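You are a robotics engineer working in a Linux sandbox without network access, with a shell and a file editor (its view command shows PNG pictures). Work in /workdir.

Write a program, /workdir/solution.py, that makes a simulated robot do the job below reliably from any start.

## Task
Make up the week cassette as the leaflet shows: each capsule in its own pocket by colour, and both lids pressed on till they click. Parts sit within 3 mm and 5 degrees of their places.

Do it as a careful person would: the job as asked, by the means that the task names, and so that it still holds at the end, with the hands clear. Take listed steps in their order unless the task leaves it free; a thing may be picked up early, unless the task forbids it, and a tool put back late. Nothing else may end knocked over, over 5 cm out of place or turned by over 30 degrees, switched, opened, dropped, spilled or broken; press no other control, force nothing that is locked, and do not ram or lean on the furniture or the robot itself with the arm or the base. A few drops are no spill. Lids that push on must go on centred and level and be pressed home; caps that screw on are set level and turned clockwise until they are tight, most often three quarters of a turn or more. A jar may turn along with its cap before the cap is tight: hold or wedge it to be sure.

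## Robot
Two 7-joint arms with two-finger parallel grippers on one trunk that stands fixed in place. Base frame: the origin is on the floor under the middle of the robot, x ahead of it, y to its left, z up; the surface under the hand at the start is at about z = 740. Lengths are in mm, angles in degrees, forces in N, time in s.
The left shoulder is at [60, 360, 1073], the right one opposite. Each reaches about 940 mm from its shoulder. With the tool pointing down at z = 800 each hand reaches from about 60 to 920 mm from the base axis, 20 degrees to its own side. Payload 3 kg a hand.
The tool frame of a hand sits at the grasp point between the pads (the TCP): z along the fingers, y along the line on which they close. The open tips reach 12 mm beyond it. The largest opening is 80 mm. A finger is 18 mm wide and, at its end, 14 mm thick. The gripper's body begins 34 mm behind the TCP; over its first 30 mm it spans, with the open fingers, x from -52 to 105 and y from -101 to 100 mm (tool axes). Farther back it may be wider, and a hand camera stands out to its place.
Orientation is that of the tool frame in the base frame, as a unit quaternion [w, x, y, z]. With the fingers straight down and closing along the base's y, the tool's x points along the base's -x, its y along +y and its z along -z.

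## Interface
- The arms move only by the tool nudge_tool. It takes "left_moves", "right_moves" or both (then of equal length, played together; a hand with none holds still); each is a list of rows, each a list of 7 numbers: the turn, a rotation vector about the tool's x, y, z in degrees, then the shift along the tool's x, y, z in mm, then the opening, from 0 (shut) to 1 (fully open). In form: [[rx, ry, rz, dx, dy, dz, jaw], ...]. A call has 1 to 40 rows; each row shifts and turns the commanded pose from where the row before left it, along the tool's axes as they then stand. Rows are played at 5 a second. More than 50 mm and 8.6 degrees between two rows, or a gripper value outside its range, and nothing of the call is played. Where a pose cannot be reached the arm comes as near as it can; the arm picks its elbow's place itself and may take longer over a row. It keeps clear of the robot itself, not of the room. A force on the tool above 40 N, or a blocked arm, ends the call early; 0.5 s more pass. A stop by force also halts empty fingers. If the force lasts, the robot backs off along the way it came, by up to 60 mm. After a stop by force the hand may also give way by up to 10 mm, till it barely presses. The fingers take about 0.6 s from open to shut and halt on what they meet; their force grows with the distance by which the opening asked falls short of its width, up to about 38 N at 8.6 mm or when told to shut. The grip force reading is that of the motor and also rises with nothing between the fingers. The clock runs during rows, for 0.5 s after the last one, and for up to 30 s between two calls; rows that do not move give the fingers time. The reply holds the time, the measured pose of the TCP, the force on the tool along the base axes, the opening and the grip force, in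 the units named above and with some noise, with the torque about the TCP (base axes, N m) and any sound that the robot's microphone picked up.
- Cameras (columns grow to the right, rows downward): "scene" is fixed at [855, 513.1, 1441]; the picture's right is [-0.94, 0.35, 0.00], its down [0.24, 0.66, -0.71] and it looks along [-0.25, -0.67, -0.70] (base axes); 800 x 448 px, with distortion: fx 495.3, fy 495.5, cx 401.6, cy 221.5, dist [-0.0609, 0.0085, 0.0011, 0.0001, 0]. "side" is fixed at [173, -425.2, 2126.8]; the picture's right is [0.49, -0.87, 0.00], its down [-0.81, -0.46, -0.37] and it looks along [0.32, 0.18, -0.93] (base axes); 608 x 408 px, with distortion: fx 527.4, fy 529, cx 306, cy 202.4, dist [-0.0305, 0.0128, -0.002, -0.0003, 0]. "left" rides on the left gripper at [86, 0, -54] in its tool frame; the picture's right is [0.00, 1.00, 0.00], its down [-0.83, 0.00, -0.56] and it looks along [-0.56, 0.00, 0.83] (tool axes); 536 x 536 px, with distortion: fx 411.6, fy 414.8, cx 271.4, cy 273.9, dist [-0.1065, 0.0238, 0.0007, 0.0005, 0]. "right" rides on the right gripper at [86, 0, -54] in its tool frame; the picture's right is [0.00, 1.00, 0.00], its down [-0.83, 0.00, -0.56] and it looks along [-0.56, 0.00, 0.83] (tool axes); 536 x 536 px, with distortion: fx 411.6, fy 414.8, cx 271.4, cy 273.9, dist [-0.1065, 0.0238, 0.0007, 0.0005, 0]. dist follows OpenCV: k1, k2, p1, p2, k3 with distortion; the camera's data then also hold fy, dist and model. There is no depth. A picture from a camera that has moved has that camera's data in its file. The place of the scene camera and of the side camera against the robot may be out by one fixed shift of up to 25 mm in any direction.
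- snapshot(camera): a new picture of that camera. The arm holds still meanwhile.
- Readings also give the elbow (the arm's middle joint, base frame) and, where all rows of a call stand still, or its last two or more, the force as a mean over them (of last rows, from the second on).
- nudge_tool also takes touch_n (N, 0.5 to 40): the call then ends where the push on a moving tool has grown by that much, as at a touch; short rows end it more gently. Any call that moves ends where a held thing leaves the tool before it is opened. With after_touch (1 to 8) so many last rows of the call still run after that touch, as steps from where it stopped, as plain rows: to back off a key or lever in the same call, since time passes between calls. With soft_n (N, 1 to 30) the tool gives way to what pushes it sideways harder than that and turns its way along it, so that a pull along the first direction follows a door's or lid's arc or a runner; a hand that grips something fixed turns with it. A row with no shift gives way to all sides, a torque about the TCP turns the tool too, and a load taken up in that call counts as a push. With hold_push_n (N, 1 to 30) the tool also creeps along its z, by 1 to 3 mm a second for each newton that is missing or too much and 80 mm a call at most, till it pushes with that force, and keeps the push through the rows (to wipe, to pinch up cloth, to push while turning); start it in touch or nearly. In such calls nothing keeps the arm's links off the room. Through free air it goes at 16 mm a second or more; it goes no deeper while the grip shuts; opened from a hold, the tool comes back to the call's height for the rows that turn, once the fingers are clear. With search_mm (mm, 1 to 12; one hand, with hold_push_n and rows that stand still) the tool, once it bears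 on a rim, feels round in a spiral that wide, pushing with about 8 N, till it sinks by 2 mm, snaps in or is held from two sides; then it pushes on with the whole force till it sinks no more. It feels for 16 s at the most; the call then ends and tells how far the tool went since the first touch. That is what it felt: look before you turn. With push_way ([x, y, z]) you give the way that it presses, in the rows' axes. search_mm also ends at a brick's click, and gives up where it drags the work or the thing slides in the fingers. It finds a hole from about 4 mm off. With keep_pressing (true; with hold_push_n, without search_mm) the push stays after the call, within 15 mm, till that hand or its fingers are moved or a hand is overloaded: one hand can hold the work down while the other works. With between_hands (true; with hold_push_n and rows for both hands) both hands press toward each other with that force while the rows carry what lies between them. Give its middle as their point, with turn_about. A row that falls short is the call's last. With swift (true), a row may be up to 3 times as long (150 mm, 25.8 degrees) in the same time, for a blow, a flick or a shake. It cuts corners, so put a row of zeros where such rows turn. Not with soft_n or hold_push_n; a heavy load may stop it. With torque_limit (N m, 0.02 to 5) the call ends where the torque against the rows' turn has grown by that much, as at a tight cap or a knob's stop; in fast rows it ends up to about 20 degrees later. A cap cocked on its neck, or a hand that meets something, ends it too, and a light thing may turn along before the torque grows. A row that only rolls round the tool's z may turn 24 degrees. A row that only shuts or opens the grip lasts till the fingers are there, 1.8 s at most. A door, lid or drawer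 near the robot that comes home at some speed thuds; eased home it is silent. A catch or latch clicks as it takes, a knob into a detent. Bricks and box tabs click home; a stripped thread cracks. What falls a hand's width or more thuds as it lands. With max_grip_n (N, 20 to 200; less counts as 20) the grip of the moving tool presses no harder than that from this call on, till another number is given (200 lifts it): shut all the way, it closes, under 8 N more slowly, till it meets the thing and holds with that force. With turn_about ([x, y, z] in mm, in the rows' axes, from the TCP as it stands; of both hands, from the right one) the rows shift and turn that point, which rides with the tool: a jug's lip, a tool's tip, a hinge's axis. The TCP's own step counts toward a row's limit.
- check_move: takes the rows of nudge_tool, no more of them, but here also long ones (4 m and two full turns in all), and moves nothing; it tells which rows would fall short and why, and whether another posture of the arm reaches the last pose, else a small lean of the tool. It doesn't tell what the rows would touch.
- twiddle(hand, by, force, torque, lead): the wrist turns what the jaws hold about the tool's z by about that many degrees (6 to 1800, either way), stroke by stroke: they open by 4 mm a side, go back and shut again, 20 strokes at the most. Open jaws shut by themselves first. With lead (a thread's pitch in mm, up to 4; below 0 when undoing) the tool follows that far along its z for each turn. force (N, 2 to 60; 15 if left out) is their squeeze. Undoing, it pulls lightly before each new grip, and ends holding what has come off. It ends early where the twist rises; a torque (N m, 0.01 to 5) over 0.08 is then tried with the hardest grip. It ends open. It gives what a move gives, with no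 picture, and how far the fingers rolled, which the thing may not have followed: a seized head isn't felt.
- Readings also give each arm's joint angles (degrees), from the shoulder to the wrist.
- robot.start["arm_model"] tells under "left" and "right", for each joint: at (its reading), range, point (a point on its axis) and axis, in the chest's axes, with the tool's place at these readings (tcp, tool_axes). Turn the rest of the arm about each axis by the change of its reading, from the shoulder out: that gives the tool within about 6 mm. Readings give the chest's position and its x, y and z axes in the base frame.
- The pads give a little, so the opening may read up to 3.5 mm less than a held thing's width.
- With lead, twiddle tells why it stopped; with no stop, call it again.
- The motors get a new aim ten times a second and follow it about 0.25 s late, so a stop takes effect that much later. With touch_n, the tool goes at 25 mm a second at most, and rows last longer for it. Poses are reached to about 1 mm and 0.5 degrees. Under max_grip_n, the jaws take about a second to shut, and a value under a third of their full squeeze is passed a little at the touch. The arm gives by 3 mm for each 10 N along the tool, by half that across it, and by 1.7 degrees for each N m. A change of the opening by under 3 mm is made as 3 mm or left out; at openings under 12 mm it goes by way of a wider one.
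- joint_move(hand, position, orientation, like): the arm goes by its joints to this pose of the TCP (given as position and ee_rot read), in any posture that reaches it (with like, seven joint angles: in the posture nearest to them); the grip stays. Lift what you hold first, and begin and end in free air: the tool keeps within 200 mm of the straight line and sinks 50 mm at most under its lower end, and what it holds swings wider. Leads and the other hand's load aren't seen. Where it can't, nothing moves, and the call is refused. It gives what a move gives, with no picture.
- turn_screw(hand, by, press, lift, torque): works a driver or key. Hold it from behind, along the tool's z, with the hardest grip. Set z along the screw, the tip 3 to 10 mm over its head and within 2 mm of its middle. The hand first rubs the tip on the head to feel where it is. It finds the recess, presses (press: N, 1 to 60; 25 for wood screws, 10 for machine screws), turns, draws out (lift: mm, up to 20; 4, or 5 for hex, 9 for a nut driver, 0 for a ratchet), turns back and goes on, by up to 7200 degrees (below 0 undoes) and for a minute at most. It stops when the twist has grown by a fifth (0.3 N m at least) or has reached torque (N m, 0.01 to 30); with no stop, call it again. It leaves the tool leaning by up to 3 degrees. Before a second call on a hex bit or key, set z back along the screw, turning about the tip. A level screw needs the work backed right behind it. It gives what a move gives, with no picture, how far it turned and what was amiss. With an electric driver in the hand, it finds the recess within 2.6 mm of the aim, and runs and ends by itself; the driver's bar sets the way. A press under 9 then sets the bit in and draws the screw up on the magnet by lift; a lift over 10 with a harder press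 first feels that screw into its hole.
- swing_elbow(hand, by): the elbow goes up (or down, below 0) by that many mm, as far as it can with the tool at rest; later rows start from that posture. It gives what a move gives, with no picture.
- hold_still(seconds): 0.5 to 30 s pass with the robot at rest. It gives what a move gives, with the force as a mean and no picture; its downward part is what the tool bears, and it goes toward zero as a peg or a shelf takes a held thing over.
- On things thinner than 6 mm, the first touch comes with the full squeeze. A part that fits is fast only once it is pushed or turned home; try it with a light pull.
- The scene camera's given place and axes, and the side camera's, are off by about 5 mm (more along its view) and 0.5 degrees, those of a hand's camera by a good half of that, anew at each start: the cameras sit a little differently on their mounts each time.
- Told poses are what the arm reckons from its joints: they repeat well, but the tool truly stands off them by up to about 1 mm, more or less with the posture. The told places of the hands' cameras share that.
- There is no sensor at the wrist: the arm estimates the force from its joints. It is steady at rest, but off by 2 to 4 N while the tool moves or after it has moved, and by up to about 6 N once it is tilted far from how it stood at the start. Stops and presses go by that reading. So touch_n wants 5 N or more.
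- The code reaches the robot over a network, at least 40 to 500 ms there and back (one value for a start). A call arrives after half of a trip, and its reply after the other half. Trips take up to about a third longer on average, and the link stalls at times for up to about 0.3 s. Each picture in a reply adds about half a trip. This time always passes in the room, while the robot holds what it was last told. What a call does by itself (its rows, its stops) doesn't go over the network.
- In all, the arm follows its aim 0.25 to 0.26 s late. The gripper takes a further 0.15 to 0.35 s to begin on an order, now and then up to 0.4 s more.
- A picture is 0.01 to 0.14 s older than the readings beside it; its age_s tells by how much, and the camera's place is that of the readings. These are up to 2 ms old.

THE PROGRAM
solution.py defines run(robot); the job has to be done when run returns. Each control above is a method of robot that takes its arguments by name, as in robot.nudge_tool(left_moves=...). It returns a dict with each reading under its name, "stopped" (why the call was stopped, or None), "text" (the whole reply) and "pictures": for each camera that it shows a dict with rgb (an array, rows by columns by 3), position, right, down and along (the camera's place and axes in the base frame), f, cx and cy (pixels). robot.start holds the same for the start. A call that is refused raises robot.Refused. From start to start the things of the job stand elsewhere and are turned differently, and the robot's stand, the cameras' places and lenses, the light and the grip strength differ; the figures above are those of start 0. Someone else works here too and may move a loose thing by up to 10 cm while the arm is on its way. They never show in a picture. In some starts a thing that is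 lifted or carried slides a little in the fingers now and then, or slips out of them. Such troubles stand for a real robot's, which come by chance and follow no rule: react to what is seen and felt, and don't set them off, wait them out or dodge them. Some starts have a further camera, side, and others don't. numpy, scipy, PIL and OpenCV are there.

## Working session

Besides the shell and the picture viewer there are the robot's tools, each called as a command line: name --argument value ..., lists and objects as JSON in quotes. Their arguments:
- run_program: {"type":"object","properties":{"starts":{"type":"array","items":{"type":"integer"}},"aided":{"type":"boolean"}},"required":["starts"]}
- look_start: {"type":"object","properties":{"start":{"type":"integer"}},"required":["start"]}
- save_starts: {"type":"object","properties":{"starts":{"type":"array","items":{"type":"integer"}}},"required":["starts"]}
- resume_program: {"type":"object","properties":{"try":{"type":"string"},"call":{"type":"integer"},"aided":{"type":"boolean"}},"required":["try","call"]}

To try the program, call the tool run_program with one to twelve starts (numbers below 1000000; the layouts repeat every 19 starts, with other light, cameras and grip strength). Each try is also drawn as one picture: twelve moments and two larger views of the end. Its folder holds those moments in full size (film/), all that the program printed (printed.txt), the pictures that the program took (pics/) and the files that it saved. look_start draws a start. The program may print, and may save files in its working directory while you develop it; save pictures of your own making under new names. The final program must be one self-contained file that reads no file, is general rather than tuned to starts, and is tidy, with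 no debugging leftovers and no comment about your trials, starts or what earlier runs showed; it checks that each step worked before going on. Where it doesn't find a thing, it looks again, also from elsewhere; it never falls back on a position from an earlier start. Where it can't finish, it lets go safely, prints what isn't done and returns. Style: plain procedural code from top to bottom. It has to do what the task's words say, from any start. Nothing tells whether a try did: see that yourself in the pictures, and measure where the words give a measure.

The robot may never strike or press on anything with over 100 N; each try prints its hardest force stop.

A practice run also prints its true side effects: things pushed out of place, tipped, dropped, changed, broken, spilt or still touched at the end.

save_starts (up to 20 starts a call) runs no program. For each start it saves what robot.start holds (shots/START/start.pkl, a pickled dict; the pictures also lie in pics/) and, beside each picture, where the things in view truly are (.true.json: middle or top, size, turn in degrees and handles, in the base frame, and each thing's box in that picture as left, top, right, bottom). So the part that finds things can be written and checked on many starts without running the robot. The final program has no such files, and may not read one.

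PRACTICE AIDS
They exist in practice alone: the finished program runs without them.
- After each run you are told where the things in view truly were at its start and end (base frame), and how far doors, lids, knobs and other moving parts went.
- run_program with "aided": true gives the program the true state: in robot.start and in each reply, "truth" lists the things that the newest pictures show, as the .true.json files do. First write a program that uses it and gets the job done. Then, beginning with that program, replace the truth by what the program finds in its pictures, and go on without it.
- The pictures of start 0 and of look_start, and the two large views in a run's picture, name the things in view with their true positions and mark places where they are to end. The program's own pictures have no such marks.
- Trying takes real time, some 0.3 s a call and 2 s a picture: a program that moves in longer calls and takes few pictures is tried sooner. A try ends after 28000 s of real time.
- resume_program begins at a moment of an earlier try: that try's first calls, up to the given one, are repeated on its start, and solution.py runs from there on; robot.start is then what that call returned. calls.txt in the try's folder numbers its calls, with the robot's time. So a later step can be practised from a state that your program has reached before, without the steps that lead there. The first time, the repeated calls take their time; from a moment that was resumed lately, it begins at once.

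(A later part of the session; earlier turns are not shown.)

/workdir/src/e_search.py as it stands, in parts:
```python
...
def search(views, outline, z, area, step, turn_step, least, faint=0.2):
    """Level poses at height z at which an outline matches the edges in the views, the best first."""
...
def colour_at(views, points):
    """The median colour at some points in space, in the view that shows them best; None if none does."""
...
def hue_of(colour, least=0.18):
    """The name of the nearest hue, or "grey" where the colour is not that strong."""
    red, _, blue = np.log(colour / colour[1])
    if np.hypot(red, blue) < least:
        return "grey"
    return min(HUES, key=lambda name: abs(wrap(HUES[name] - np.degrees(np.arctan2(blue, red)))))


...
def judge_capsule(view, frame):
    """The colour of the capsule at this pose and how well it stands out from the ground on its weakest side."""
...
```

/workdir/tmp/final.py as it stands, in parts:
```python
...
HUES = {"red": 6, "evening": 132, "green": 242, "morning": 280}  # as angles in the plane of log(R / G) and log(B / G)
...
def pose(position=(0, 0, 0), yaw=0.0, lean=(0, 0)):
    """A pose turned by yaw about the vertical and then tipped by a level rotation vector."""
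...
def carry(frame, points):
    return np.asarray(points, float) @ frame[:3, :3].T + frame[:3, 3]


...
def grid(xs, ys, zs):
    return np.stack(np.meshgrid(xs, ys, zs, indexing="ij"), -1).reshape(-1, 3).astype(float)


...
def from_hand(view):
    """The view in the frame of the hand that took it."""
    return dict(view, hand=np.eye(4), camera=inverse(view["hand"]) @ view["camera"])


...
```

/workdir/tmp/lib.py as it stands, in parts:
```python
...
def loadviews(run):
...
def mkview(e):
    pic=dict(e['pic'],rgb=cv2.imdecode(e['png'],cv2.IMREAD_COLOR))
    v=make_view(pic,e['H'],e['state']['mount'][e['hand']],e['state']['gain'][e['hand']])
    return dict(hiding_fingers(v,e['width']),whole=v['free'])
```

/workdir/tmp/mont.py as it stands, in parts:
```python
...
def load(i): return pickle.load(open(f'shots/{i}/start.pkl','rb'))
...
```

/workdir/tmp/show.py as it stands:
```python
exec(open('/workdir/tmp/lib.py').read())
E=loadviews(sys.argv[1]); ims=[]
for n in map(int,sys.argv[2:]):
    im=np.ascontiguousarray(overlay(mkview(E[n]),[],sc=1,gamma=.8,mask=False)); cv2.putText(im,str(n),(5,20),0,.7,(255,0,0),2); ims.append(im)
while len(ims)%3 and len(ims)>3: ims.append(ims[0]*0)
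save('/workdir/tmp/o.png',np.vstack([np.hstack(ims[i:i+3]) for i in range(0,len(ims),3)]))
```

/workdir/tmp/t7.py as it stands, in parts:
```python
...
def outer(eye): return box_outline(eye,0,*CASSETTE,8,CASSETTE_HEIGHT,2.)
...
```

run_program --starts '[87,88,89,90,91,92,93,94,95]' --aided true

```text
start 87: the program ran to its end; ended at 1621 s after 898 calls; force stops 0; side effects: none; picture: runs/037_start87/film.png
truly, at the start (base frame, mm): week cassette middle [694.0, -201.0, 747.0], turned -102.0 degrees; morning strip middle [624.0, -483.0, 753.0], turned -91.0 degrees; moringa capsule middle [620.0, 97.0, 749.0], turned 85.0 degrees; beetroot capsule middle [764.0, 80.0, 749.0], turned -145.0 degrees; moringa capsule middle [567.0, 34.0, 745.0], turned 100.0 degrees; beetroot capsule middle [751.0, 40.0, 749.0], turned 8.0 degrees; moringa capsule middle [651.0, 7.0, 749.0], turned -99.0 degrees; calcium capsule middle [801.0, 103.0, 749.0], turned -124.0 degrees; calcium capsule middle [810.0, 57.0, 749.0], turned 70.0 degrees; evening strip middle [681.0, -463.0, 753.0], turned -92.0 degrees; black seed capsule middle [690.0, 139.0, 749.0], turned -6.0 degrees; calcium capsule middle [810.0, 141.0, 749.0], turned 1.0 degrees; black seed capsule middle [671.0, 88.0, 749.0], turned 6.0 degrees; beetroot capsule middle [743.0, 184.0, 749.0], turned -54.0 degrees; black seed capsule middle [710.0, 30.0, 749.0], turned 5.0 degrees; moringa capsule middle [600.0, 168.0, 749.0], turned -131.0 degrees
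truly, at the end (base frame, mm): week cassette middle [696.0, -202.0, 747.0], turned -102.0 degrees; morning strip middle [726.0, -204.0, 755.0], turned -102.0 degrees; moringa capsule middle [740.0, -143.0, 758.0], turned -15.0 degrees; beetroot capsule middle [724.0, -207.0, 758.0], turned 168.0 degrees; moringa capsule middle [657.0, -239.0, 758.0], turned -14.0 degrees; beetroot capsule middle [735.0, -165.0, 758.0], turned -9.0 degrees; moringa capsule middle [731.0, -187.0, 758.0], turned 172.0 degrees; calcium capsule middle [712.0, -273.0, 758.0], turned 169.0 degrees; calcium capsule middle [676.0, -152.0, 758.0], turned -12.0 degrees; evening strip middle [668.0, -192.0, 755.0], turned -102.0 degrees; black seed capsule middle [652.0, -261.0, 758.0], turned -12.0 degrees; calcium capsule middle [716.0, -252.0, 758.0], turned 168.0 degrees; black seed capsule middle [663.0, -218.0, 758.0], turned -13.0 degrees; beetroot capsule middle [667.0, -195.0, 758.0], turned -12.0 degrees; black seed capsule middle [672.0, -175.0, 758.0], turned -12.0 degrees; moringa capsule middle [722.0, -230.0, 758.0], turned 168.0 degrees
The cassette is made up and both lids have clicked.

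start 88: the program ran to its end; ended at 1269 s after 677 calls; force stops 0; side effects: none; picture: runs/037_start88/film.png
truly, at the start (base frame, mm): week cassette middle [621.0, -258.0, 747.0], turned 14.0 degrees; morning strip middle [568.0, -591.0, 753.0], turned -85.0 degrees; moringa capsule middle [589.0, 35.0, 749.0], turned -91.0 degrees; beetroot capsule middle [695.0, 50.0, 749.0], turned 7.0 degrees; moringa capsule middle [430.0, -50.0, 745.0], turned 39.0 degrees; beetroot capsule middle [701.0, -29.0, 749.0], turned 100.0 degrees; moringa capsule middle [481.0, -76.0, 745.0], turned -134.0 degrees; calcium capsule middle [766.0, 65.0, 749.0], turned 129.0 degrees; calcium capsule middle [766.0, -27.0, 749.0], turned 167.0 degrees; evening strip middle [636.0, -584.0, 753.0], turned -85.0 degrees; black seed capsule middle [668.0, 140.0, 749.0], turned -55.0 degrees; calcium capsule middle [725.0, 141.0, 749.0], turned -105.0 degrees; black seed capsule middle [617.0, 48.0, 749.0], turned 92.0 degrees; beetroot capsule middle [695.0, 100.0, 749.0], turned -7.0 degrees; black seed capsule middle [641.0, 12.0, 749.0], turned -167.0 degrees; moringa capsule middle [552.0, 95.0, 749.0], turned -38.0 degrees
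truly, at the end (base frame, mm): week cassette middle [622.0, -257.0, 747.0], turned 13.0 degrees; morning strip middle [611.0, -228.0, 755.0], turned 13.0 degrees; moringa capsule middle [671.0, -279.0, 758.0], turned -76.0 degrees; beetroot capsule middle [614.0, -226.0, 758.0], turned 98.0 degrees; moringa capsule middle [593.0, -231.0, 758.0], turned 109.0 degrees; beetroot capsule middle [572.0, -237.0, 758.0], turned 103.0 degrees; moringa capsule middle [550.0, -242.0, 758.0], turned -77.0 degrees; calcium capsule middle [679.0, -211.0, 758.0], turned 110.0 degrees; calcium capsule middle [657.0, -217.0, 758.0], turned -77.0 degrees; evening strip middle [625.0, -288.0, 755.0], turned 13.0 degrees; black seed capsule middle [693.0, -273.0, 758.0], turned -76.0 degrees; calcium capsule middle [586.0, -298.0, 758.0], turned -75.0 degrees; black seed capsule middle [651.0, -283.0, 758.0], turned 103.0 degrees; beetroot capsule middle [629.0, -289.0, 758.0], turned 103.0 degrees; black seed capsule middle [608.0, -292.0, 758.0], turned -77.0 degrees; black seed capsule middle [565.0, -302.0, 758.0], turned 103.0 degrees
The cassette is made up and both lids have clicked.

start 89: the program ran to its end; ended at 1324 s after 697 calls; force stops 0; side effects: none; picture: runs/037_start89/film.png
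truly, at the start (base frame, mm): week cassette middle [608.0, -149.0, 747.0], turned -30.0 degrees; morning strip middle [548.0, -434.0, 753.0], turned -95.0 degrees; moringa capsule middle [472.0, 144.0, 745.0], turned -20.0 degrees; beetroot capsule middle [695.0, 150.0, 749.0], turned 7.0 degrees; moringa capsule middle [575.0, 100.0, 749.0], turned 0.0 degrees; beetroot capsule middle [715.0, 69.0, 749.0], turned -138.0 degrees; moringa capsule middle [579.0, 8.0, 749.0], turned 164.0 degrees; calcium capsule middle [755.0, 150.0, 749.0], turned -7.0 degrees; calcium capsule middle [766.0, 29.0, 749.0], turned -90.0 degrees; evening strip middle [616.0, -440.0, 753.0], turned -95.0 degrees; black seed capsule middle [611.0, 234.0, 749.0], turned 34.0 degrees; calcium capsule middle [755.0, 200.0, 749.0], turned 0.0 degrees; black seed capsule middle [635.0, 150.0, 749.0], turned -7.0 degrees; beetroot capsule middle [669.0, 185.0, 749.0], turned -28.0 degrees; black seed capsule middle [614.0, 112.0, 749.0], turned -175.0 degrees; moringa capsule middle [506.0, 214.0, 745.0], turned 125.0 degrees
truly, at the end (base frame, mm): week cassette middle [609.0, -148.0, 747.0], turned -30.0 degrees; morning strip middle [620.0, -120.0, 755.0], turned -30.0 degrees; moringa capsule middle [566.0, -88.0, 758.0], turned -121.0 degrees; beetroot capsule middle [595.0, -174.0, 758.0], turned -121.0 degrees; moringa capsule middle [606.0, -110.0, 758.0], turned -120.0 degrees; beetroot capsule middle [624.0, -123.0, 758.0], turned -120.0 degrees; moringa capsule middle [633.0, -194.0, 758.0], turned 60.0 degrees; calcium capsule middle [662.0, -144.0, 758.0], turned -122.0 degrees; calcium capsule middle [556.0, -149.0, 758.0], turned -120.0 degrees; evening strip middle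 [591.0, -171.0, 755.0], turned -30.0 degrees; black seed capsule middle [613.0, -184.0, 758.0], turned 61.0 degrees; calcium capsule middle [682.0, -154.0, 758.0], turned -120.0 degrees; black seed capsule middle [538.0, -138.0, 758.0], turned -120.0 degrees; beetroot capsule middle [585.0, -99.0, 758.0], turned -121.0 degrees; black seed capsule middle [575.0, -161.0, 758.0], turned 60.0 degrees; moringa capsule middle [644.0, -133.0, 758.0], turned 60.0 degrees
The cassette is made up and both lids have clicked.

start 90: the program ran to its end; ended at 1969 s after 1077 calls; force stops 0; side effects: none; picture: runs/037_start90/film.png
truly, at the start (base frame, mm): week cassette middle [753.0, -87.0, 747.0], turned 148.0 degrees; morning strip middle [457.0, -398.0, 749.0], turned -69.0 degrees; moringa capsule middle [531.0, 186.0, 745.0], turned -78.0 degrees; beetroot capsule middle [745.0, 200.0, 749.0], turned 7.0 degrees; moringa capsule middle [494.0, 78.0, 745.0], turned -130.0 degrees; beetroot capsule middle [783.0, 116.0, 749.0], turned -143.0 degrees; moringa capsule middle [625.0, 100.0, 749.0], turned 0.0 degrees; calcium capsule middle [825.0, 214.0, 749.0], turned 91.0 degrees; calcium capsule middle [805.0, 150.0, 749.0], turned 7.0 degrees; evening strip middle [689.0, -384.0, 753.0], turned -93.0 degrees; black seed capsule middle [690.0, 230.0, 749.0], turned -6.0 degrees; calcium capsule middle [805.0, 250.0, 749.0], turned 0.0 degrees; black seed capsule middle [685.0, 200.0, 749.0], turned -7.0 degrees; beetroot capsule middle [763.0, 289.0, 749.0], turned -23.0 degrees; black seed capsule middle [665.0, 167.0, 749.0], turned 98.0 degrees; moringa capsule middle [536.0, 252.0, 745.0], turned -117.0 degrees
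truly, at the end (base frame, mm): week cassette middle [753.0, -87.0, 747.0], turned 148.0 degrees; morning strip middle [741.0, -115.0, 755.0], turned 148.0 degrees; moringa capsule middle [793.0, -149.0, 758.0], turned -124.0 degrees; beetroot capsule middle [774.0, -137.0, 758.0], turned -124.0 degrees; moringa capsule middle [756.0, -125.0, 758.0], turned -123.0 degrees; beetroot capsule middle [739.0, -112.0, 758.0], turned 58.0 degrees; moringa capsule middle [719.0, -102.0, 758.0], turned 56.0 degrees; calcium capsule middle [807.0, -85.0, 758.0], turned 59.0 degrees; calcium capsule middle [682.0, -79.0, 758.0], turned -122.0 degrees; evening strip middle [773.0, -63.0, 755.0], turned 148.0 degrees; black seed capsule middle [714.0, -27.0, 758.0], turned -122.0 degrees; calcium capsule middle [699.0, -91.0, 758.0], turned -125.0 degrees; black seed capsule middle [685.0, 200.0, 749.0], turned -7.0 degrees; beetroot capsule middle [769.0, -63.0, 758.0], turned -120.0 degrees; black seed capsule middle [752.0, -49.0, 758.0], turned 57.0 degrees; moringa capsule middle [826.0, -96.0, 758.0], turned -124.0 degrees
Not done: evening pocket 1, evening pocket 6, the lids

start 91: the program ran to its end; ended at 1521 s after 872 calls; force stops 0; side effects: none; picture: runs/037_start91/film.png
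truly, at the start (base frame, mm): week cassette middle [695.0, -74.0, 747.0], turned -34.0 degrees; morning strip middle [598.0, -330.0, 753.0], turned -97.0 degrees; moringa capsule middle [607.0, 222.0, 749.0], turned -126.0 degrees; beetroot capsule middle [760.0, 219.0, 749.0], turned 6.0 degrees; moringa capsule middle [604.0, 137.0, 749.0], turned -30.0 degrees; beetroot capsule middle [759.0, 169.0, 749.0], turned 6.0 degrees; moringa capsule middle [551.0, 101.0, 745.0], turned 127.0 degrees; calcium capsule middle [820.0, 218.0, 749.0], turned -8.0 degrees; calcium capsule middle [811.0, 141.0, 749.0], turned -100.0 degrees; evening strip middle [666.0, -339.0, 753.0], turned -97.0 degrees; black seed capsule middle [701.0, 270.0, 749.0], turned -8.0 degrees; calcium capsule middle [831.0, 257.0, 749.0], turned 36.0 degrees; black seed capsule middle [700.0, 220.0, 749.0], turned -8.0 degrees; beetroot capsule middle [754.0, 246.0, 749.0], turned -168.0 degrees; black seed capsule middle [699.0, 170.0, 749.0], turned -8.0 degrees; moringa capsule middle [553.0, 235.0, 745.0], turned -63.0 degrees
truly, at the end (base frame, mm): week cassette middle [697.0, -73.0, 747.0], turned -33.0 degrees; morning strip middle [711.0, -46.0, 755.0], turned -33.0 degrees; moringa capsule middle [717.0, -121.0, 758.0], turned 58.0 degrees; beetroot capsule middle [716.0, -47.0, 758.0], turned -122.0 degrees; moringa capsule middle [733.0, -62.0, 758.0], turned -123.0 degrees; beetroot capsule middle [677.0, -24.0, 758.0], turned -121.0 degrees; moringa capsule middle [660.0, -13.0, 758.0], turned 57.0 degrees; calcium capsule middle [752.0, -73.0, 758.0], turned -123.0 degrees; calcium capsule middle [644.0, -72.0, 758.0], turned -124.0 degrees; evening strip middle [677.0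, -96.0, 755.0], turned -33.0 degrees; black seed capsule middle [626.0, -62.0, 758.0], turned -123.0 degrees; calcium capsule middle [768.0, -85.0, 758.0], turned -124.0 degrees; black seed capsule middle [662.0, -85.0, 758.0], turned -124.0 degrees; beetroot capsule middle [680.0, -96.0, 758.0], turned 57.0 degrees; black seed capsule middle [699.0, -108.0, 758.0], turned -123.0 degrees; moringa capsule middle [698.0, -35.0, 758.0], turned -123.0 degrees
The cassette is made up and both lids have clicked.

start 92: the program ran to its end; ended at 1161 s after 611 calls; force stops 0; side effects: none; picture: runs/037_start92/film.png
truly, at the start (base frame, mm): week cassette middle [643.0, -121.0, 747.0], turned 83.0 degrees; morning strip middle [438.0, -298.0, 749.0], turned 115.0 degrees; moringa capsule middle [552.0, 220.0, 749.0], turned 80.0 degrees; beetroot capsule middle [690.0, 182.0, 749.0], turned -74.0 degrees; moringa capsule middle [470.0, 65.0, 745.0], turned 30.0 degrees; beetroot capsule middle [712.0, 129.0, 749.0], turned -33.0 degrees; moringa capsule middle [509.0, 65.0, 745.0], turned 91.0 degrees; calcium capsule middle [766.0, 191.0, 749.0], turned -9.0 degrees; calcium capsule middle [766.0, 108.0, 749.0], turned 68.0 degrees; evening strip middle [631.0, -371.0, 753.0], turned -90.0 degrees; black seed capsule middle [648.0, 245.0, 749.0], turned -9.0 degrees; calcium capsule middle [759.0, 258.0, 749.0], turned 154.0 degrees; black seed capsule middle [646.0, 195.0, 749.0], turned -9.0 degrees; beetroot capsule middle [687.0, 232.0, 749.0], turned -22.0 degrees; black seed capsule middle [644.0, 145.0, 749.0], turned -9.0 degrees; moringa capsule middle [466.0, 166.0, 745.0], turned -49.0 degrees
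truly, at the end (base frame, mm): week cassette middle [642.0, -122.0, 747.0], turned 83.0 degrees; morning strip middle [612.0, -122.0, 755.0], turned 83.0 degrees; moringa capsule middle [615.0, -96.0, 758.0], turned 171.0 degrees; beetroot capsule middle [608.0, -162.0, 758.0], turned -6.0 degrees; moringa capsule middle [609.0, -140.0, 758.0], turned 173.0 degrees; beetroot capsule middle [613.0, -118.0, 758.0], turned -5.0 degrees; moringa capsule middle [677.0, -81.0, 758.0], turned 173.0 degrees; calcium capsule middle [621.0, -54.0, 758.0], turned -8.0 degrees; calcium capsule middle [664.0, -169.0, 758.0], turned -7.0 degrees; evening strip middle [671.0, -129.0, 755.0], turned 82.0 degrees; black seed capsule middle [668.0, -147.0, 758.0], turned -8.0 degrees; calcium capsule middle [617.0, -76.0, 758.0], turned 173.0 degrees; black seed capsule middle [676.0, -103.0, 758.0], turned 173.0 degrees; beetroot capsule middle [672.0, -125.0, 758.0], turned -7.0 degrees; black seed capsule middle [682.0, -59.0, 758.0], turned -8.0 degrees; moringa capsule middle [604.0, -183.0, 758.0], turned 171.0 degrees
The cassette is made up and both lids have clicked.

start 93: the program ran to its end; ended at 987 s after 566 calls; force stops 0; side effects: none; picture: runs/037_start93/film.png
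truly, at the start (base frame, mm): week cassette middle [708.0, -140.0, 747.0], turned -179.0 degrees; morning strip middle [510.0, -499.0, 749.0], turned 101.0 degrees; moringa capsule middle [603.0, 177.0, 749.0], turned 97.0 degrees; beetroot capsule middle [742.0, 165.0, 749.0], turned 4.0 degrees; moringa capsule middle [476.0, 78.0, 745.0], turned -145.0 degrees; beetroot capsule middle [739.0, 134.0, 749.0], turned 9.0 degrees; moringa capsule middle [595.0, 48.0, 749.0], turned -55.0 degrees; calcium capsule middle [802.0, 162.0, 749.0], turned -10.0 degrees; calcium capsule middle [799.0, 112.0, 749.0], turned 4.0 degrees; evening strip middle [692.0, -415.0, 753.0], turned -93.0 degrees; black seed capsule middle [665.0, 260.0, 749.0], turned 18.0 degrees; calcium capsule middle [804.0, 212.0, 749.0], turned -3.0 degrees; black seed capsule middle [682.0, 167.0, 749.0], turned -10.0 degrees; beetroot capsule middle [722.0, 235.0, 749.0], turned -58.0 degrees; black seed capsule middle [679.0, 117.0, 749.0], turned -10.0 degrees; moringa capsule middle [565.0, 268.0, 746.0], turned -145.0 degrees
truly, at the end (base frame, mm): week cassette middle [707.0, -140.0, 747.0], turned -179.0 degrees; morning strip middle [712.0, -171.0, 755.0], turned -179.0 degrees; moringa capsule middle [775.0, -168.0, 758.0], turned 91.0 degrees; beetroot capsule middle [708.0, -170.0, 758.0], turned -89.0 degrees; moringa capsule middle [729.0, -171.0, 758.0], turned -89.0 degrees; beetroot capsule middle [706.0, -110.0, 758.0], turned -91.0 degrees; moringa capsule middle [686.0, -172.0, 758.0], turned -87.0 degrees; calcium capsule middle [641.0, -171.0, 758.0], turned -89.0 degrees; calcium capsule middle [750.0, -108.0, 758.0], turned -90.0 degrees; evening strip middle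 [710.0, -110.0, 755.0], turned -179.0 degrees; black seed capsule middle [640.0, -110.0, 758.0], turned -88.0 degrees; calcium capsule middle [664.0, -172.0, 758.0], turned -89.0 degrees; black seed capsule middle [684.0, -110.0, 758.0], turned -87.0 degrees; beetroot capsule middle [753.0, -171.0, 758.0], turned -89.0 degrees; black seed capsule middle [728.0, -109.0, 758.0], turned -89.0 degrees; moringa capsule middle [661.0, -111.0, 758.0], turned 90.0 degrees
The cassette is made up and both lids have clicked.

start 94: the program ran to its end; ended at 1748 s after 846 calls; force stops 0; side effects: none; picture: runs/037_start94/film.png
truly, at the start (base frame, mm): week cassette middle [652.0, -243.0, 747.0], turned 148.0 degrees; morning strip middle [488.0, -477.0, 749.0], turned 94.0 degrees; moringa capsule middle [520.0, 116.0, 745.0], turned 81.0 degrees; beetroot capsule middle [750.0, 76.0, 749.0], turned 78.0 degrees; moringa capsule middle [625.0, 50.0, 749.0], turned 0.0 degrees; beetroot capsule middle [756.0, 26.0, 749.0], turned -158.0 degrees; moringa capsule middle [537.0, 7.0, 745.0], turned -146.0 degrees; calcium capsule middle [805.0, 100.0, 749.0], turned -7.0 degrees; calcium capsule middle [812.0, 19.0, 749.0], turned -55.0 degrees; evening strip middle [681.0, -508.0, 753.0], turned -89.0 degrees; black seed capsule middle [685.0, 150.0, 749.0], turned -7.0 degrees; calcium capsule middle [822.0, 159.0, 749.0], turned -176.0 degrees; black seed capsule middle [685.0, 100.0, 749.0], turned -7.0 degrees; beetroot capsule middle [722.0, 156.0, 749.0], turned -76.0 degrees; black seed capsule middle [667.0, 31.0, 749.0], turned -165.0 degrees; moringa capsule middle [652.0, 133.0, 749.0], turned 99.0 degrees
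truly, at the end (base frame, mm): week cassette middle [653.0, -243.0, 747.0], turned 148.0 degrees; morning strip middle [640.0, -271.0, 755.0], turned 148.0 degrees; moringa capsule middle [692.0, -304.0, 758.0], turned 59.0 degrees; beetroot capsule middle [635.0, -268.0, 758.0], turned 58.0 degrees; moringa capsule middle [618.0, -256.0, 758.0], turned 58.0 degrees; beetroot capsule middle [674.0, -293.0, 758.0], turned -122.0 degrees; moringa capsule middle [654.0, -281.0, 758.0], turned -120.0 degrees; calcium capsule middle [580.0, -234.0, 758.0], turned -121.0 degrees; calcium capsule middle [704.0, -242.0, 758.0], turned -122.0 degrees; evening strip middle [671.0, -220.0, 755.0], turned 148.0 degrees; black seed capsule middle [612.0, -184.0, 758.0], turned -121.0 degrees; calcium capsule middle [598.0, -246.0, 758.0], turned 60.0 degrees; black seed capsule middle [649.0, -207.0, 758.0], turned 59.0 degrees; beetroot capsule middle [668.0, -217.0, 758.0], turned -122.0 degrees; black seed capsule middle [724.0, -251.0, 758.0], turned -121.0 degrees; moringa capsule middle [630.0, -195.0, 758.0], turned 57.0 degrees
The cassette is made up and both lids have clicked.

start 95: the program ran to its end; ended at 2026 s after 934 calls; force stops 0; side effects: none; picture: runs/037_start95/film.png
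truly, at the start (base frame, mm): week cassette middle [663.0, -188.0, 747.0], turned -128.0 degrees; morning strip middle [565.0, -492.0, 753.0], turned -83.0 degrees; moringa capsule middle [553.0, 101.0, 749.0], turned 134.0 degrees; beetroot capsule middle [709.0, 102.0, 749.0], turned 7.0 degrees; moringa capsule middle [426.0, -62.0, 745.0], turned 52.0 degrees; beetroot capsule middle [709.0, 36.0, 749.0], turned 118.0 degrees; moringa capsule middle [516.0, -32.0, 745.0], turned -88.0 degrees; calcium capsule middle [769.0, 102.0, 749.0], turned -7.0 degrees; calcium capsule middle [762.0, 9.0, 749.0], turned 123.0 degrees; evening strip middle [633.0, -484.0, 753.0], turned -83.0 degrees; black seed capsule middle [628.0, 186.0, 749.0], turned 77.0 degrees; calcium capsule middle [746.0, 199.0, 749.0], turned 0.0 degrees; black seed capsule middle [649.0, 103.0, 749.0], turned -7.0 degrees; beetroot capsule middle [710.0, 152.0, 749.0], turned -7.0 degrees; black seed capsule middle [652.0, 35.0, 749.0], turned 5.0 degrees; moringa capsule middle [584.0, 172.0, 749.0], turned 109.0 degrees
truly, at the end (base frame, mm): week cassette middle [668.0, -186.0, 747.0], turned -128.0 degrees; morning strip middle [693.0, -201.0, 755.0], turned -128.0 degrees; moringa capsule middle [679.0, -222.0, 758.0], turned 142.0 degrees; beetroot capsule middle [690.0, -203.0, 758.0], turned 142.0 degrees; moringa capsule middle [705.0, -187.0, 758.0], turned 143.0 degrees; beetroot capsule middle [719.0, -170.0, 758.0], turned 142.0 degrees; moringa capsule middle [617.0, -201.0, 758.0], turned -38.0 degrees; calcium capsule middle [651.0, -256.0, 758.0], turned -36.0 degrees; calcium capsule middle [665.0, -240.0, 758.0], turned 142.0 degrees; evening strip middle [646.0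, -164.0, 755.0], turned -128.0 degrees; black seed capsule middle [656.0, -150.0, 758.0], turned 141.0 degrees; calcium capsule middle [671.0, -132.0, 758.0], turned -37.0 degrees; black seed capsule middle [631.0, -184.0, 758.0], turned -37.0 degrees; beetroot capsule middle [645.0, -169.0, 758.0], turned -37.0 degrees; black seed capsule middle [603.0, -218.0, 758.0], turned 142.0 degrees; moringa capsule middle [732.0, -153.0, 758.0], turned 142.0 degrees
The cassette is made up and both lids have clicked.
```

```bash
cd /workdir; python3 tmp/ev.py runs/037_* | cut -c1-330; sed -n '/=== lids/,$p' runs/037_start88/log.txt | cut -c1-200 | grep -vE "skew|cassette \(|^stopped|^settle|^capsules|^parts" | sed -E 's/( +#[0-9]+){3,}/ #../'
```

```text
037_start87 13 capsules, worst 1.8 mm 4 deg  ; mishaps 4 strokes 4 snaps 2 real slips 0 fake 3
037_start88 13 capsules, worst 2.8 mm 7 deg CAPSULE beetroot capsule morning3 [-0.8  2. ] z758 skew -5 | CAPSULE moringa capsule morning2 [-0.4  1.9] z758 skew 6 | CAPSULE calcium capsule morning6 [-0.1  2. ] z758 skew 7 ; mishaps 4 strokes 2 snaps 2 real slips 1 fake 2
037_start89 13 capsules, worst 3.2 mm 2 deg CAPSULE black seed capsule evening0 [-0.5  3.2] z758 skew 0 ; mishaps 3 strokes 2 snaps 2 real slips 0 fake 3
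037_start90 13 capsules, worst 177.7 mm 65 deg CAPSULE black seed capsule evening13 [ -10.2 -177.4] z749 skew -65 | CAPSULE moringa capsule evening0 [-0.7 -1.1] z758 skew -2 ; mishaps 16 strokes 3 snaps 0 real slips 0 fake 0
037_start91 13 capsules, worst 3.2 mm 2 deg CAPSULE moringa capsule morning2 [2.1 2.4] z758 skew 0 ; mishaps 5 strokes 4 snaps 2 real slips 0 fake 4
037_start92 13 capsules, worst 2.5 mm 2 deg  ; mishaps 3 strokes 1 snaps 2 real slips 1 fake 2
037_start93 13 capsules, worst 2.3 mm 2 deg  ; mishaps 0 strokes 3 snaps 2 real slips 0 fake 0
037_start94 13 capsules, worst 2.5 mm 2 deg  ; mishaps 6 strokes 3 snaps 2 real slips 0 fake 3
037_start95 13 capsules, worst 2.2 mm 2 deg  ; mishaps 7 strokes 5 snaps 2 real slips 1 fake 4
=== lids 1034.3
   #128 part (707.0 -577.3 749.7 y95.3 l0.1,3.6) 1.04 T[625 -287 755 y13 t0]
   #129 part (705.7 -580.6 752.6 y95.0 l0.1,0.3) 1.0 T[625 -287 755 y13 t0]
grasp (-0.3 0.2 0.3 y0.2 l0.0,-0.2)
   #130 held (1.1 0.0 -15.2 y0.0 l0.0,0.2) 0.9 (0.1 -0.1 -15.7 y-0.2 l-0.1,-0.4) 0.91
   #131 held (1.1 0.0 -15.2 y0.0 l0.0,0.2) 0.65 (2.6 0.5 -18.1 y0.3 l0.2,-7.0) 0.84
   #132 held (2.6 0.5 -18.1 y0.3 l0.2,-7.0) 0.78 (2.5 0.6 -19.4 y-0.4 l0.2,-3.0) 0.7
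strip under lid (-0.1 0.1 -0.1 y0.0 l-0.0,-0.0) 
lowered (1.6 -0.2 -1.6 y0.1 l0.1,-0.1) [-0.3, 0.9, 1.4] JOLT M3:-1>-5 JOLT M2:-1>6 JOLT M6:3>7 JOLT M4:0>-2
heard snap
pressed 11.4 3.7 [-8.8, -1.4, 21.0] 
eased 3.6 [-0.2, 1.1, 3.3] 
opened JOLT M4:-2>0
   #133 part (776.5 -573.0 749.7 y95.6 l1.6,-0.6) 1.03 T[626 -287 755 y13 t0]
   #134 part (776.5 -570.5 748.9 y95.4 l1.0,-1.0) 0.67 T[626 -287 755 y13 t0]
   #135 part (776.5 -570.4 751.6 y95.2 l1.5,-10.7) 0.16 T[626 -287 755 y13 t0]
MISHAP
 #.. lids 0.82(713.2 -554.3 751.7 y98.8 l0.9,1.1)
   #152 part (709.8 -548.5 748.6 y97.1 l0.9,0.5) 1.08 T[626 -287 755 y13 t0]
   #153 part (711.2 -551.1 751.5 y97.6 l0.4,-0.3) 1.03 T[626 -287 755 y13 t0]
grasp (-0.4 -0.3 0.5 y-0.0 l0.2,-0.1)
   #154 held (1.1 0.0 -15.4 y0.0 l0.0,0.1) 0.92 (-0.9 -0.0 -14.5 y-0.2 l0.1,0.3) 0.9
   #155 held (1.1 0.0 -15.4 y0.0 l0.0,0.1) 0.84 (-0.5 -0.5 -14.9 y-0.6 l0.1,1.0) 0.88
   #156 held (1.1 0.0 -15.4 y0.0 l0.0,0.1) 0.79 (2.8 -0.2 -15.4 y-0.4 l-0.0,-0.0) 0.78
strip under lid (0.5 0.3 -0.0 y0.1 l-0.0,-0.0) 
lowered (-0.1 -0.4 -0.3 y-0.2 l0.2,-0.2) [-0.6, 1.5, -0.3] 
heard snap
pressed 17.1 3.7 [-7.2, 0.4, 27.9] 
eased 3.7 [1.7, 0.6, 1.5] 
opened JOLT E1:0>2
   #157 final lid morning (-0.2 1.6 0.7 y-0.1 l0.5,-0.2) 0.84
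   #158 final lid evening (-0.8 0.7 1.2 y-0.1 l-0.4,-0.3) 0.76
```

```bash
cd /workdir && grep -m2 -E "leaflet|parts" runs/037_start90/log.txt | cut -c1-120;  sed -n '/=== pocket evening 0/,/=== pocket evening 1/p' runs/037_start90/log.txt | cut -c1-200 | grep -vE "^settle|^capsules|^parts| lids |pocket (morning|evening) [0-9] \[|cassette \(" | sed -E 's/( +#[0-9]+){3,}/ #../' | head -30; sed -n '/=== pocket evening 5/,/=== pocket evening 6/p' runs/037_start90/log.txt | cut -c1-200 | head -12; grep "pocket evening 5 \[" runs/037_start90/log.txt | tail -3
```

```text
   #4    #5    #6    #7    #8    #9    #10    #11 leaflet [885.91 -96.51] {'morning': ['green', 'red', 'green', 'red', '
parts (752.4 -87.5 753.2 y147.9 l0.1,0.0) mat (715.8 174.4 748.1 y-0.0 l-0.0,-0.0) m(457.5 -402.4 759.1 y110.7 l1.5,-1.9
=== pocket evening 0 428.9
off goal right (542.5 247.2 823.3 y65.4 l0.0,0.0) (544.0 246.5 819.6 y65.3 l-0.4,0.0) [46.9, 61.7, 7.7, 59.2, -8.1, 60.0, -10.7]
   #54    #55 capsule right black (539.7 246.7 744.5 y67.1 l-1.5,0.7) 0.71 T[536 252 745 y-117 t0] UNSEEN
  grasp (0.0 -0.0 8.6 y0.0 l0.0,0.0) open 18.4
  held (-0.3 0.2 -8.1 y0.0 l0.2,0.3) 8.8
  in hand (3.1 0.2 -8.0 y1.3 l0.2,-0.1) 1.0
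  skew -2.0 (-0.8 0.2 -6.0 y-0.0 l-0.0,-0.0) R[-1.0 0.4 z758 yaw -2]
=== pocket evening 1 467.3
=== pocket evening 0 1348.9
=== pocket evening 1 1348.9
=== pocket evening 5 667.4
MISHAP
   #80    #81    #82    #83    #84    #85    #86    #87    #88 lids 0.87(831.5 -393.2 746.8 y86.8 l-0.6,0.3) 0.84(756.5 -390.7 757.6 y88.9 l2.5,10.3)
parts (752.4 -88.2 754.3 y148.0 l0.1,-0.1) mat (715.0 173.6 748.0 y-0.2 l-0.0,0.0) (831.5 -393.2 746.8 y86.8 l-0.6,0.3) (756.5 -390.7 757.6 y88.9 l2.5,10.3)
capsules bla[685 199] bla[690 229]
   #89 cassette (753.2 -87.6 753.7 y148.2 l0.2,0.0) 0.92 0.64 pol 1.0 first 1.92 T[753 -87 747 y148 t0]
  pocket morning 0 [-0.37  0.   -0.76] -0.61 green R[1.2 0.2 z758 yaw -2]
  pocket morning 1 [0.84 0.   0.02] -0.68 red R[1.0 -0.2 z758 yaw -2]
  pocket morning 2 [-0.32  0.   -0.68] -0.65 green R[0.3 0.1 z758 yaw -1]
   #90 cassette (753.3 -88.3 754.3 y148.3 l-0.0,0.2) 0.9 0.8 pol 1.0 first 1.9 T[753 -87 747 y148 t0]
  pocket morning 3 [0.82 0.   0.03] -0.67 red R[-2.3 0.3 z758 yaw 0]
  pocket morning 4 [-0.33  0.   -0.69] -0.64 green R[-0.3 -0.0 z758 yaw -2]
  pocket evening 5 [-0.17  0.    0.2 ] -0.78 None R[]
  pocket evening 5 [-0.16  0.    0.2 ] -0.79 None R[]
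  pocket evening 5 [-0.18  0.    0.21] -0.8 None R[]
```

```bash
cd /workdir && grep -E "^capsules|capsule (left|right)|=== pocket|MISHAP" runs/037_start90/log.txt | cut -c1-260 | head -42; python3 tmp/show.py 037_start90 54 55 1 2 3 7
```

```text
capsules gre[626 100] gre[532 186] bla[690 230] bla[666 167] bla[685 200] bla[714  89] red[764 288] red[745 199] gre[494  78] gre[537 251] whi[806 249] red[784 115] whi[826 213] whi[807 149]
=== pocket morning 0 146.9
   #22    #23 capsule right green (531.5 186.1 745.1 y103.3 l-1.2,-0.2) 1.0 T[531 186 745 y-78 t0] 
=== pocket morning 1 179.2
   #26    #27 capsule left red (745.1 199.9 749.1 y6.8 l-0.0,0.0) 1.0 T[745 200 749 y7 t0] 
   #28    #29 capsule right red (539.9 190.1 744.8 y160.7 l-0.2,-0.6) 1.0 T[540 190 745 y-20 t0] 
=== pocket morning 2 245.3
   #32    #33 capsule right green (495.0 77.4 745.0 y48.4 l0.1,-0.1) 0.98 T[494 78 745 y-130 t0] 
=== pocket morning 3 273.3
   #36    #37 capsule left red (783.0 117.0 748.9 y37.3 l-0.3,0.4) 0.99 T[783 116 749 y-143 t0] 
=== pocket morning 4 312.4
   #40    #41 capsule right green (625.3 99.6 748.8 y2.4 l0.0,-0.1) 1.0 T[625 100 749 y0 t0] 
=== pocket morning 5 345.9
   #44    #45 capsule left white (804.8 250.2 749.3 y-0.1 l-0.0,-3.6) 1.0 T[805 250 749 y0 t0] 
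=== pocket morning 6 380.5
   #48    #49 capsule left white (805.0 150.0 749.2 y7.1 l0.4,-3.6) 1.0 T[805 150 749 y7 t0] 
=== pocket evening 0 428.9
   #54    #55 capsule right black (539.7 246.7 744.5 y67.1 l-1.5,0.7) 0.71 T[536 252 745 y-117 t0] UNSEEN
=== pocket evening 1 467.3
   #58    #59 capsule left white (823.5 213.7 749.5 y91.4 l-3.5,-0.1) 1.0 T[825 214 749 y91 t0] 
   #60    #61 capsule right white (639.5 89.6 749.3 y160.4 l1.1,3.2) 1.0 T[640 90 749 y160 t0] 
=== pocket evening 2 530.4
   #64    #65 capsule right black (713.2 89.8 748.8 y170.3 l0.1,0.2) 0.98 T[665 167 749 y98 t0] 
=== pocket evening 3 557.0
   #68    #69 capsule left red (763.4 288.4 747.9 y157.0 l-0.2,-0.5) 1.0 T[763 289 749 y-23 t0] 
   #70    #71 capsule right red (619.8 110.6 749.1 y159.8 l-0.4,-1.2) 1.0 T[620 111 749 y-20 t0] 
=== pocket evening 4 617.5
   #74    #75 capsule left black (663.6 166.1 748.7 y97.9 l-0.4,-0.1) 1.0 T[665 167 749 y98 t0] 
=== pocket evening 5 667.4
MISHAP
capsules bla[685 199] bla[690 229]
MISHAP
capsules bla[686 201] bla[691 231]
MISHAP
capsules bla[691 230] bla[685 200]
MISHAP
capsules bla[685 199] bla[690 229]
MISHAP
capsules bla[686 201] bla[691 231]
MISHAP
capsules bla[691 230] bla[685 200]
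MISHAP
```

View /workdir/tmp/o.png

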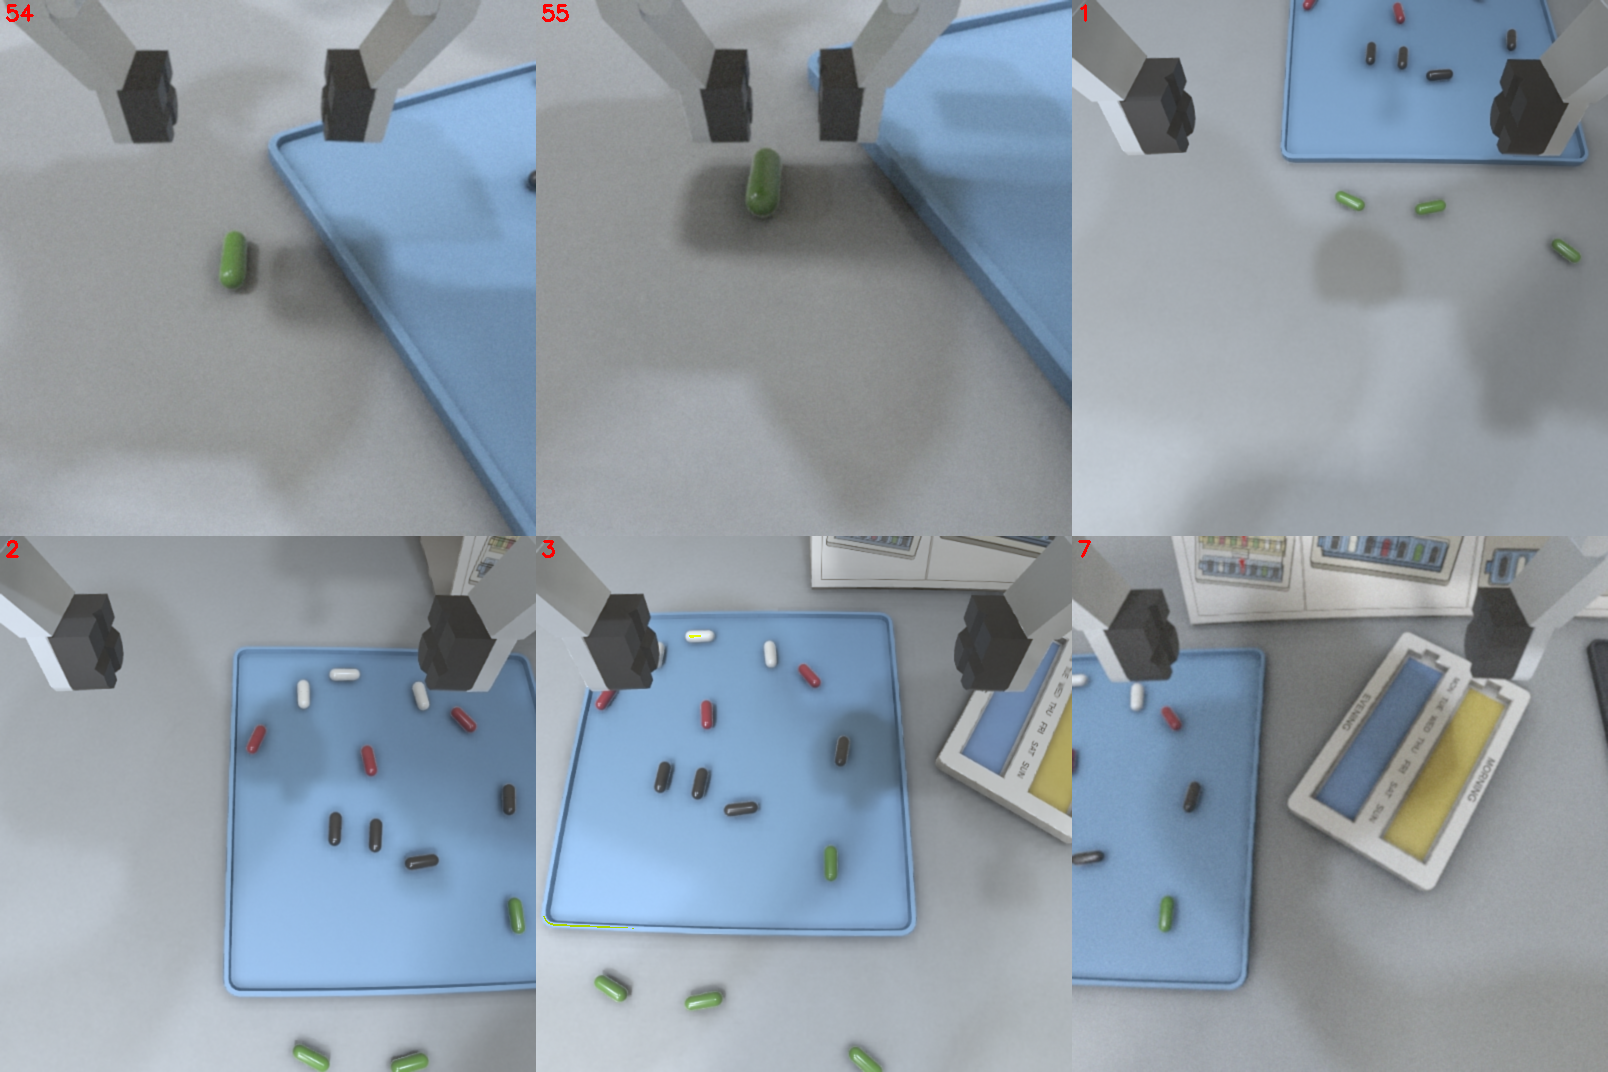

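```bash
cd /workdir && cat > tmp/t_jolt.py <<'EOF'
import re,glob,numpy as np
rows=[]
for f in sorted(glob.glob('runs/03[257]_*/log.txt')+glob.glob('runs/02[0-4]_*/log.txt')):
    s=open(f).read()
    if '=== lids' not in s: continue
    s=s[s.index('=== lids'):]
    for seg in s.split('\ngrasp ')[1:]:
        H=re.findall(r'held \((\S+) (\S+) (\S+) y(\S+) l(\S+),(\S+)\) (\S+) \((\S+) (\S+) (\S+) y(\S+) l(\S+),(\S+)\) (\S+)',seg)
        if 'lowered' not in seg or not H: continue
        H=np.array(H,float); last=H[-1]; acc=last[13]>max(.6,last[6]+np.clip(.6*(1-last[6]),.07,.15)); fin=last[7:13] if acc else last[:6]
        d=fin-H[0,:6]
        seg=seg.split('SET ASIDE')[0].split('MISHAP')[0]
        J=[abs(int(b)) for a,b in re.findall(r'JOLT \w+:(-?\d+)>(-?\d+)',seg)]
        L=[float(x) for x in re.findall(r'lowered \(\S+ \S+ (\S+) ',seg)]
        rows.append((f[5:-8],d,H[:,6],J,L,'snap' in seg))
print(len(rows))
calm=[r for r in rows if r[0]>'032' and abs(r[1][5])<2 and abs(r[1][2])<1.5]
print('unslid (runs>=032)',len(calm),'jolted',[(r[0][9:],r[3],r[4]) for r in calm if r[3]])
for r in rows:
    if abs(r[1][5])>=2 or abs(r[1][2])>=1.5: print(r[0],'dx %.1f dz %.1f tip %.1f'%(r[1][0],r[1][2],r[1][5]),r[2],'jolts',r[3],'probes',r[4],r[5])
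EOF
python3 tmp/t_jolt.py
```

```text
102
unslid (runs>=032) 47 jolted [('59', [1, 1, 1], [1.1]), ('61', [3, 0, 0, 4], [-0.5]), ('67', [0], [0.6]), ('72', [1], [4.5, 1.2]), ('74', [1], [0.5]), ('87', [3, 3, 4, 4], [1.5, 1.4, 5.0, 1.3]), ('88', [2], [-0.3]), ('89', [1], [0.4]), ('93', [1], [1.1]), ('95', [0], [0.8])]
020_start1 dx -4.9 dz 0.7 tip 14.2 [1.   0.95 1.   0.78 0.73] jolts [] probes [2.8, -0.6] True
020_start8 dx -3.0 dz -3.5 tip -7.5 [0.64 0.82 0.75 0.76 0.77 0.78 0.84] jolts [] probes [-2.2, -2.9, -2.8] False
020_start9 dx -3.6 dz -3.9 tip -3.2 [0.57 0.94 0.86] jolts [] probes [1.0] True
023_start40 dx -1.8 dz 2.4 tip -1.6 [1.   1.   1.   0.85 0.98] jolts [] probes [1.7, 0.1] True
023_start41 dx -1.3 dz -4.2 tip 0.8 [0.98 0.55 0.97] jolts [] probes [2.1] True
023_start42 dx -0.4 dz -5.8 tip -1.2 [0.95 0.89 0.84 0.6  0.96] jolts [] probes [6.6, 6.8, 6.7, 6.7, 6.7, 1.0] True
023_start44 dx -1.1 dz 2.9 tip 1.5 [0.39 0.95 0.93] jolts [] probes [0.1] True
024_start54 dx -0.9 dz -7.9 tip 3.3 [0.83 0.9  0.97 0.89 0.69] jolts [] probes [3.3, 1.4, -2.8] False
032_start59 dx 1.2 dz 1.5 tip -0.4 [0.65 0.98 0.99] jolts [1] probes [1.6, 1.6, 3.0, 1.5] True
032_start61 dx -0.8 dz -5.4 tip 0.9 [0.92 0.54 0.99] jolts [0, 4] probes [0.8, 0.5, 2.0, 0.5] True
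035_start69 dx -1.4 dz -4.1 tip 1.1 [0.99 0.56 0.96] jolts [0] probes [1.5, 1.5, 3.5, 1.5] True
035_start72 dx -1.7 dz 3.5 tip 2.0 [0.32 1.   1.  ] jolts [] probes [4.0, 0.8] True
037_start88 dx 1.5 dz -2.9 tip -7.2 [0.9  0.65 0.78] jolts [5, 6, 7, 2, 0] probes [-1.6] True
```

```bash
cd /workdir && cat > tmp/mk_inhand.py <<'EOF'
exec(open('/workdir/tmp/lib.py').read())
import re
from multiprocessing import Pool
def one(d):
    log=open(d+'/log.txt').read(); E=loadviews(d[5:]); out=[]; colour=None; n=None
    for l in log.splitlines():
        m=re.findall(r'#(\d+)',l)
        if m: n=int(m[-1])
        m=re.search(r'capsule (left|right) (\w+) \((\S+) (\S+) (\S+) y(\S+) l(\S+),(\S+)\) (\S+)',l)
        if m:
            colour=m[2]; v=mkview(E[n]); F=pose([float(m[i]) for i in (3,4,5)],float(m[6]),(float(m[7]),float(m[8])))
            c,clear=judge_capsule(v,F); out.append(('close',d[5:],n,colour,c,clear,float(m[9]),'UNSEEN' in l))
        m=re.search(r'in hand \((\S+) (\S+) (\S+) y(\S+) l(\S+),(\S+)\) (\S+)',l)
        if m and float(m[7])>=.7:
            v=mkview(E[n]); v=from_hand(dict(v,free=v['whole'])); F=pose([float(m[i]) for i in (1,2,3)],float(m[4]),(float(m[5]),float(m[6])))
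            body=colour_at([v],carry(F,grid(np.arange(-9,1),(-2,-1,0,1,2),0)))
            pads=colour_at([v],grid(-9,np.outer((1,-1),E[n]['width']/2+np.arange(2,7)).ravel(),np.arange(-6,5)))
            out.append(('hand',d[5:],n,colour,body,pads,np.median(v['rgb'].reshape(-1,3),axis=0)))
    return out
with Pool(6) as p: R=sum(p.map(one,sorted(glob.glob('runs/03[2567]_*')+glob.glob('runs/02[04]_*'))),[])
pickle.dump(R,open('tmp/inhand.pkl','wb'))
EOF
python3 tmp/mk_inhand.py; cat > tmp/t_inhand.py <<'EOF'
exec(open('/workdir/tmp/lib.py').read())
R=pickle.load(open('tmp/inhand.pkl','rb'))
H=[r for r in R if r[0]=='hand']
for c in ('black','white','red','green'):
    S=[r for r in H if r[3]==c]; B=np.array([r[4] for r in S]); P=np.array([r[5] for r in S]); G=np.array([r[6] for r in S])
    L=np.log(B/B[:,1:2]); sat=np.hypot(L[:,0],L[:,2]); q=lambda a:np.percentile(a,[0,1,50,99,100]).round(2)
    print(c,len(S),'sat',q(sat),'vs pads',q(B.mean(1)/P.mean(1)),'vs picture',q(B.mean(1)/G.mean(1)),{h:sum(hue_of(b)==h for b in B) for h in list(HUES)+['grey']})
C=[r for r in R if r[0]=='close']; print(len(C),'close; mismatches',[(r[1],r[2],r[3],r[4],round(r[5],2),r[6],r[7]) for r in C if r[3]!=r[4] and r[6]>=.7 and r[4]],'none',sum(r[4] is None for r in C))
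print('unseen',[(r[1][4:],r[3],r[4],round(float(r[5]),2),r[6]) for r in C if r[7] and r[6]>=.7])
EOF
python3 tmp/t_inhand.py
```

```text
black 202 sat [0.02 0.03 0.08 0.17 0.61] vs pads [0.46 0.46 0.68 1.07 1.21] vs picture [0.18 0.19 0.28 0.4  0.45] {'red': 0, 'evening': 0, 'green': 1, 'morning': 1, 'grey': 200}
white 153 sat [0.01 0.01 0.05 0.1  0.1 ] vs pads [2.13 2.24 2.8  3.44 3.63] vs picture [0.82 0.85 1.15 1.64 1.69] {'red': 0, 'evening': 0, 'green': 0, 'morning': 0, 'grey': 153}
red 153 sat [0.56 0.58 0.82 1.12 1.13] vs pads [0.81 0.84 1.06 1.39 1.53] vs picture [0.31 0.33 0.45 0.65 0.68] {'red': 153, 'evening': 0, 'green': 0, 'morning': 0, 'grey': 0}
green 203 sat [0.47 0.56 0.74 0.97 1.01] vs pads [0.6  0.83 1.14 1.41 1.47] vs picture [0.27 0.31 0.46 0.67 0.74] {'red': 0, 'evening': 0, 'green': 203, 'morning': 0, 'grey': 0}
862 close; mismatches [('024_start52', 55, 'black', 'green', np.float64(0.1), 0.98, True), ('032_start59', 53, 'white', 'black', np.float64(0.21), 1.0, False), ('036_start81', 90, 'black', 'white', np.float64(-0.15), 0.96, False)] none 2
unseen [('start52', 'black', 'green', 0.1, 0.98), ('start90', 'black', 'black', -0.14, 0.71)]
```

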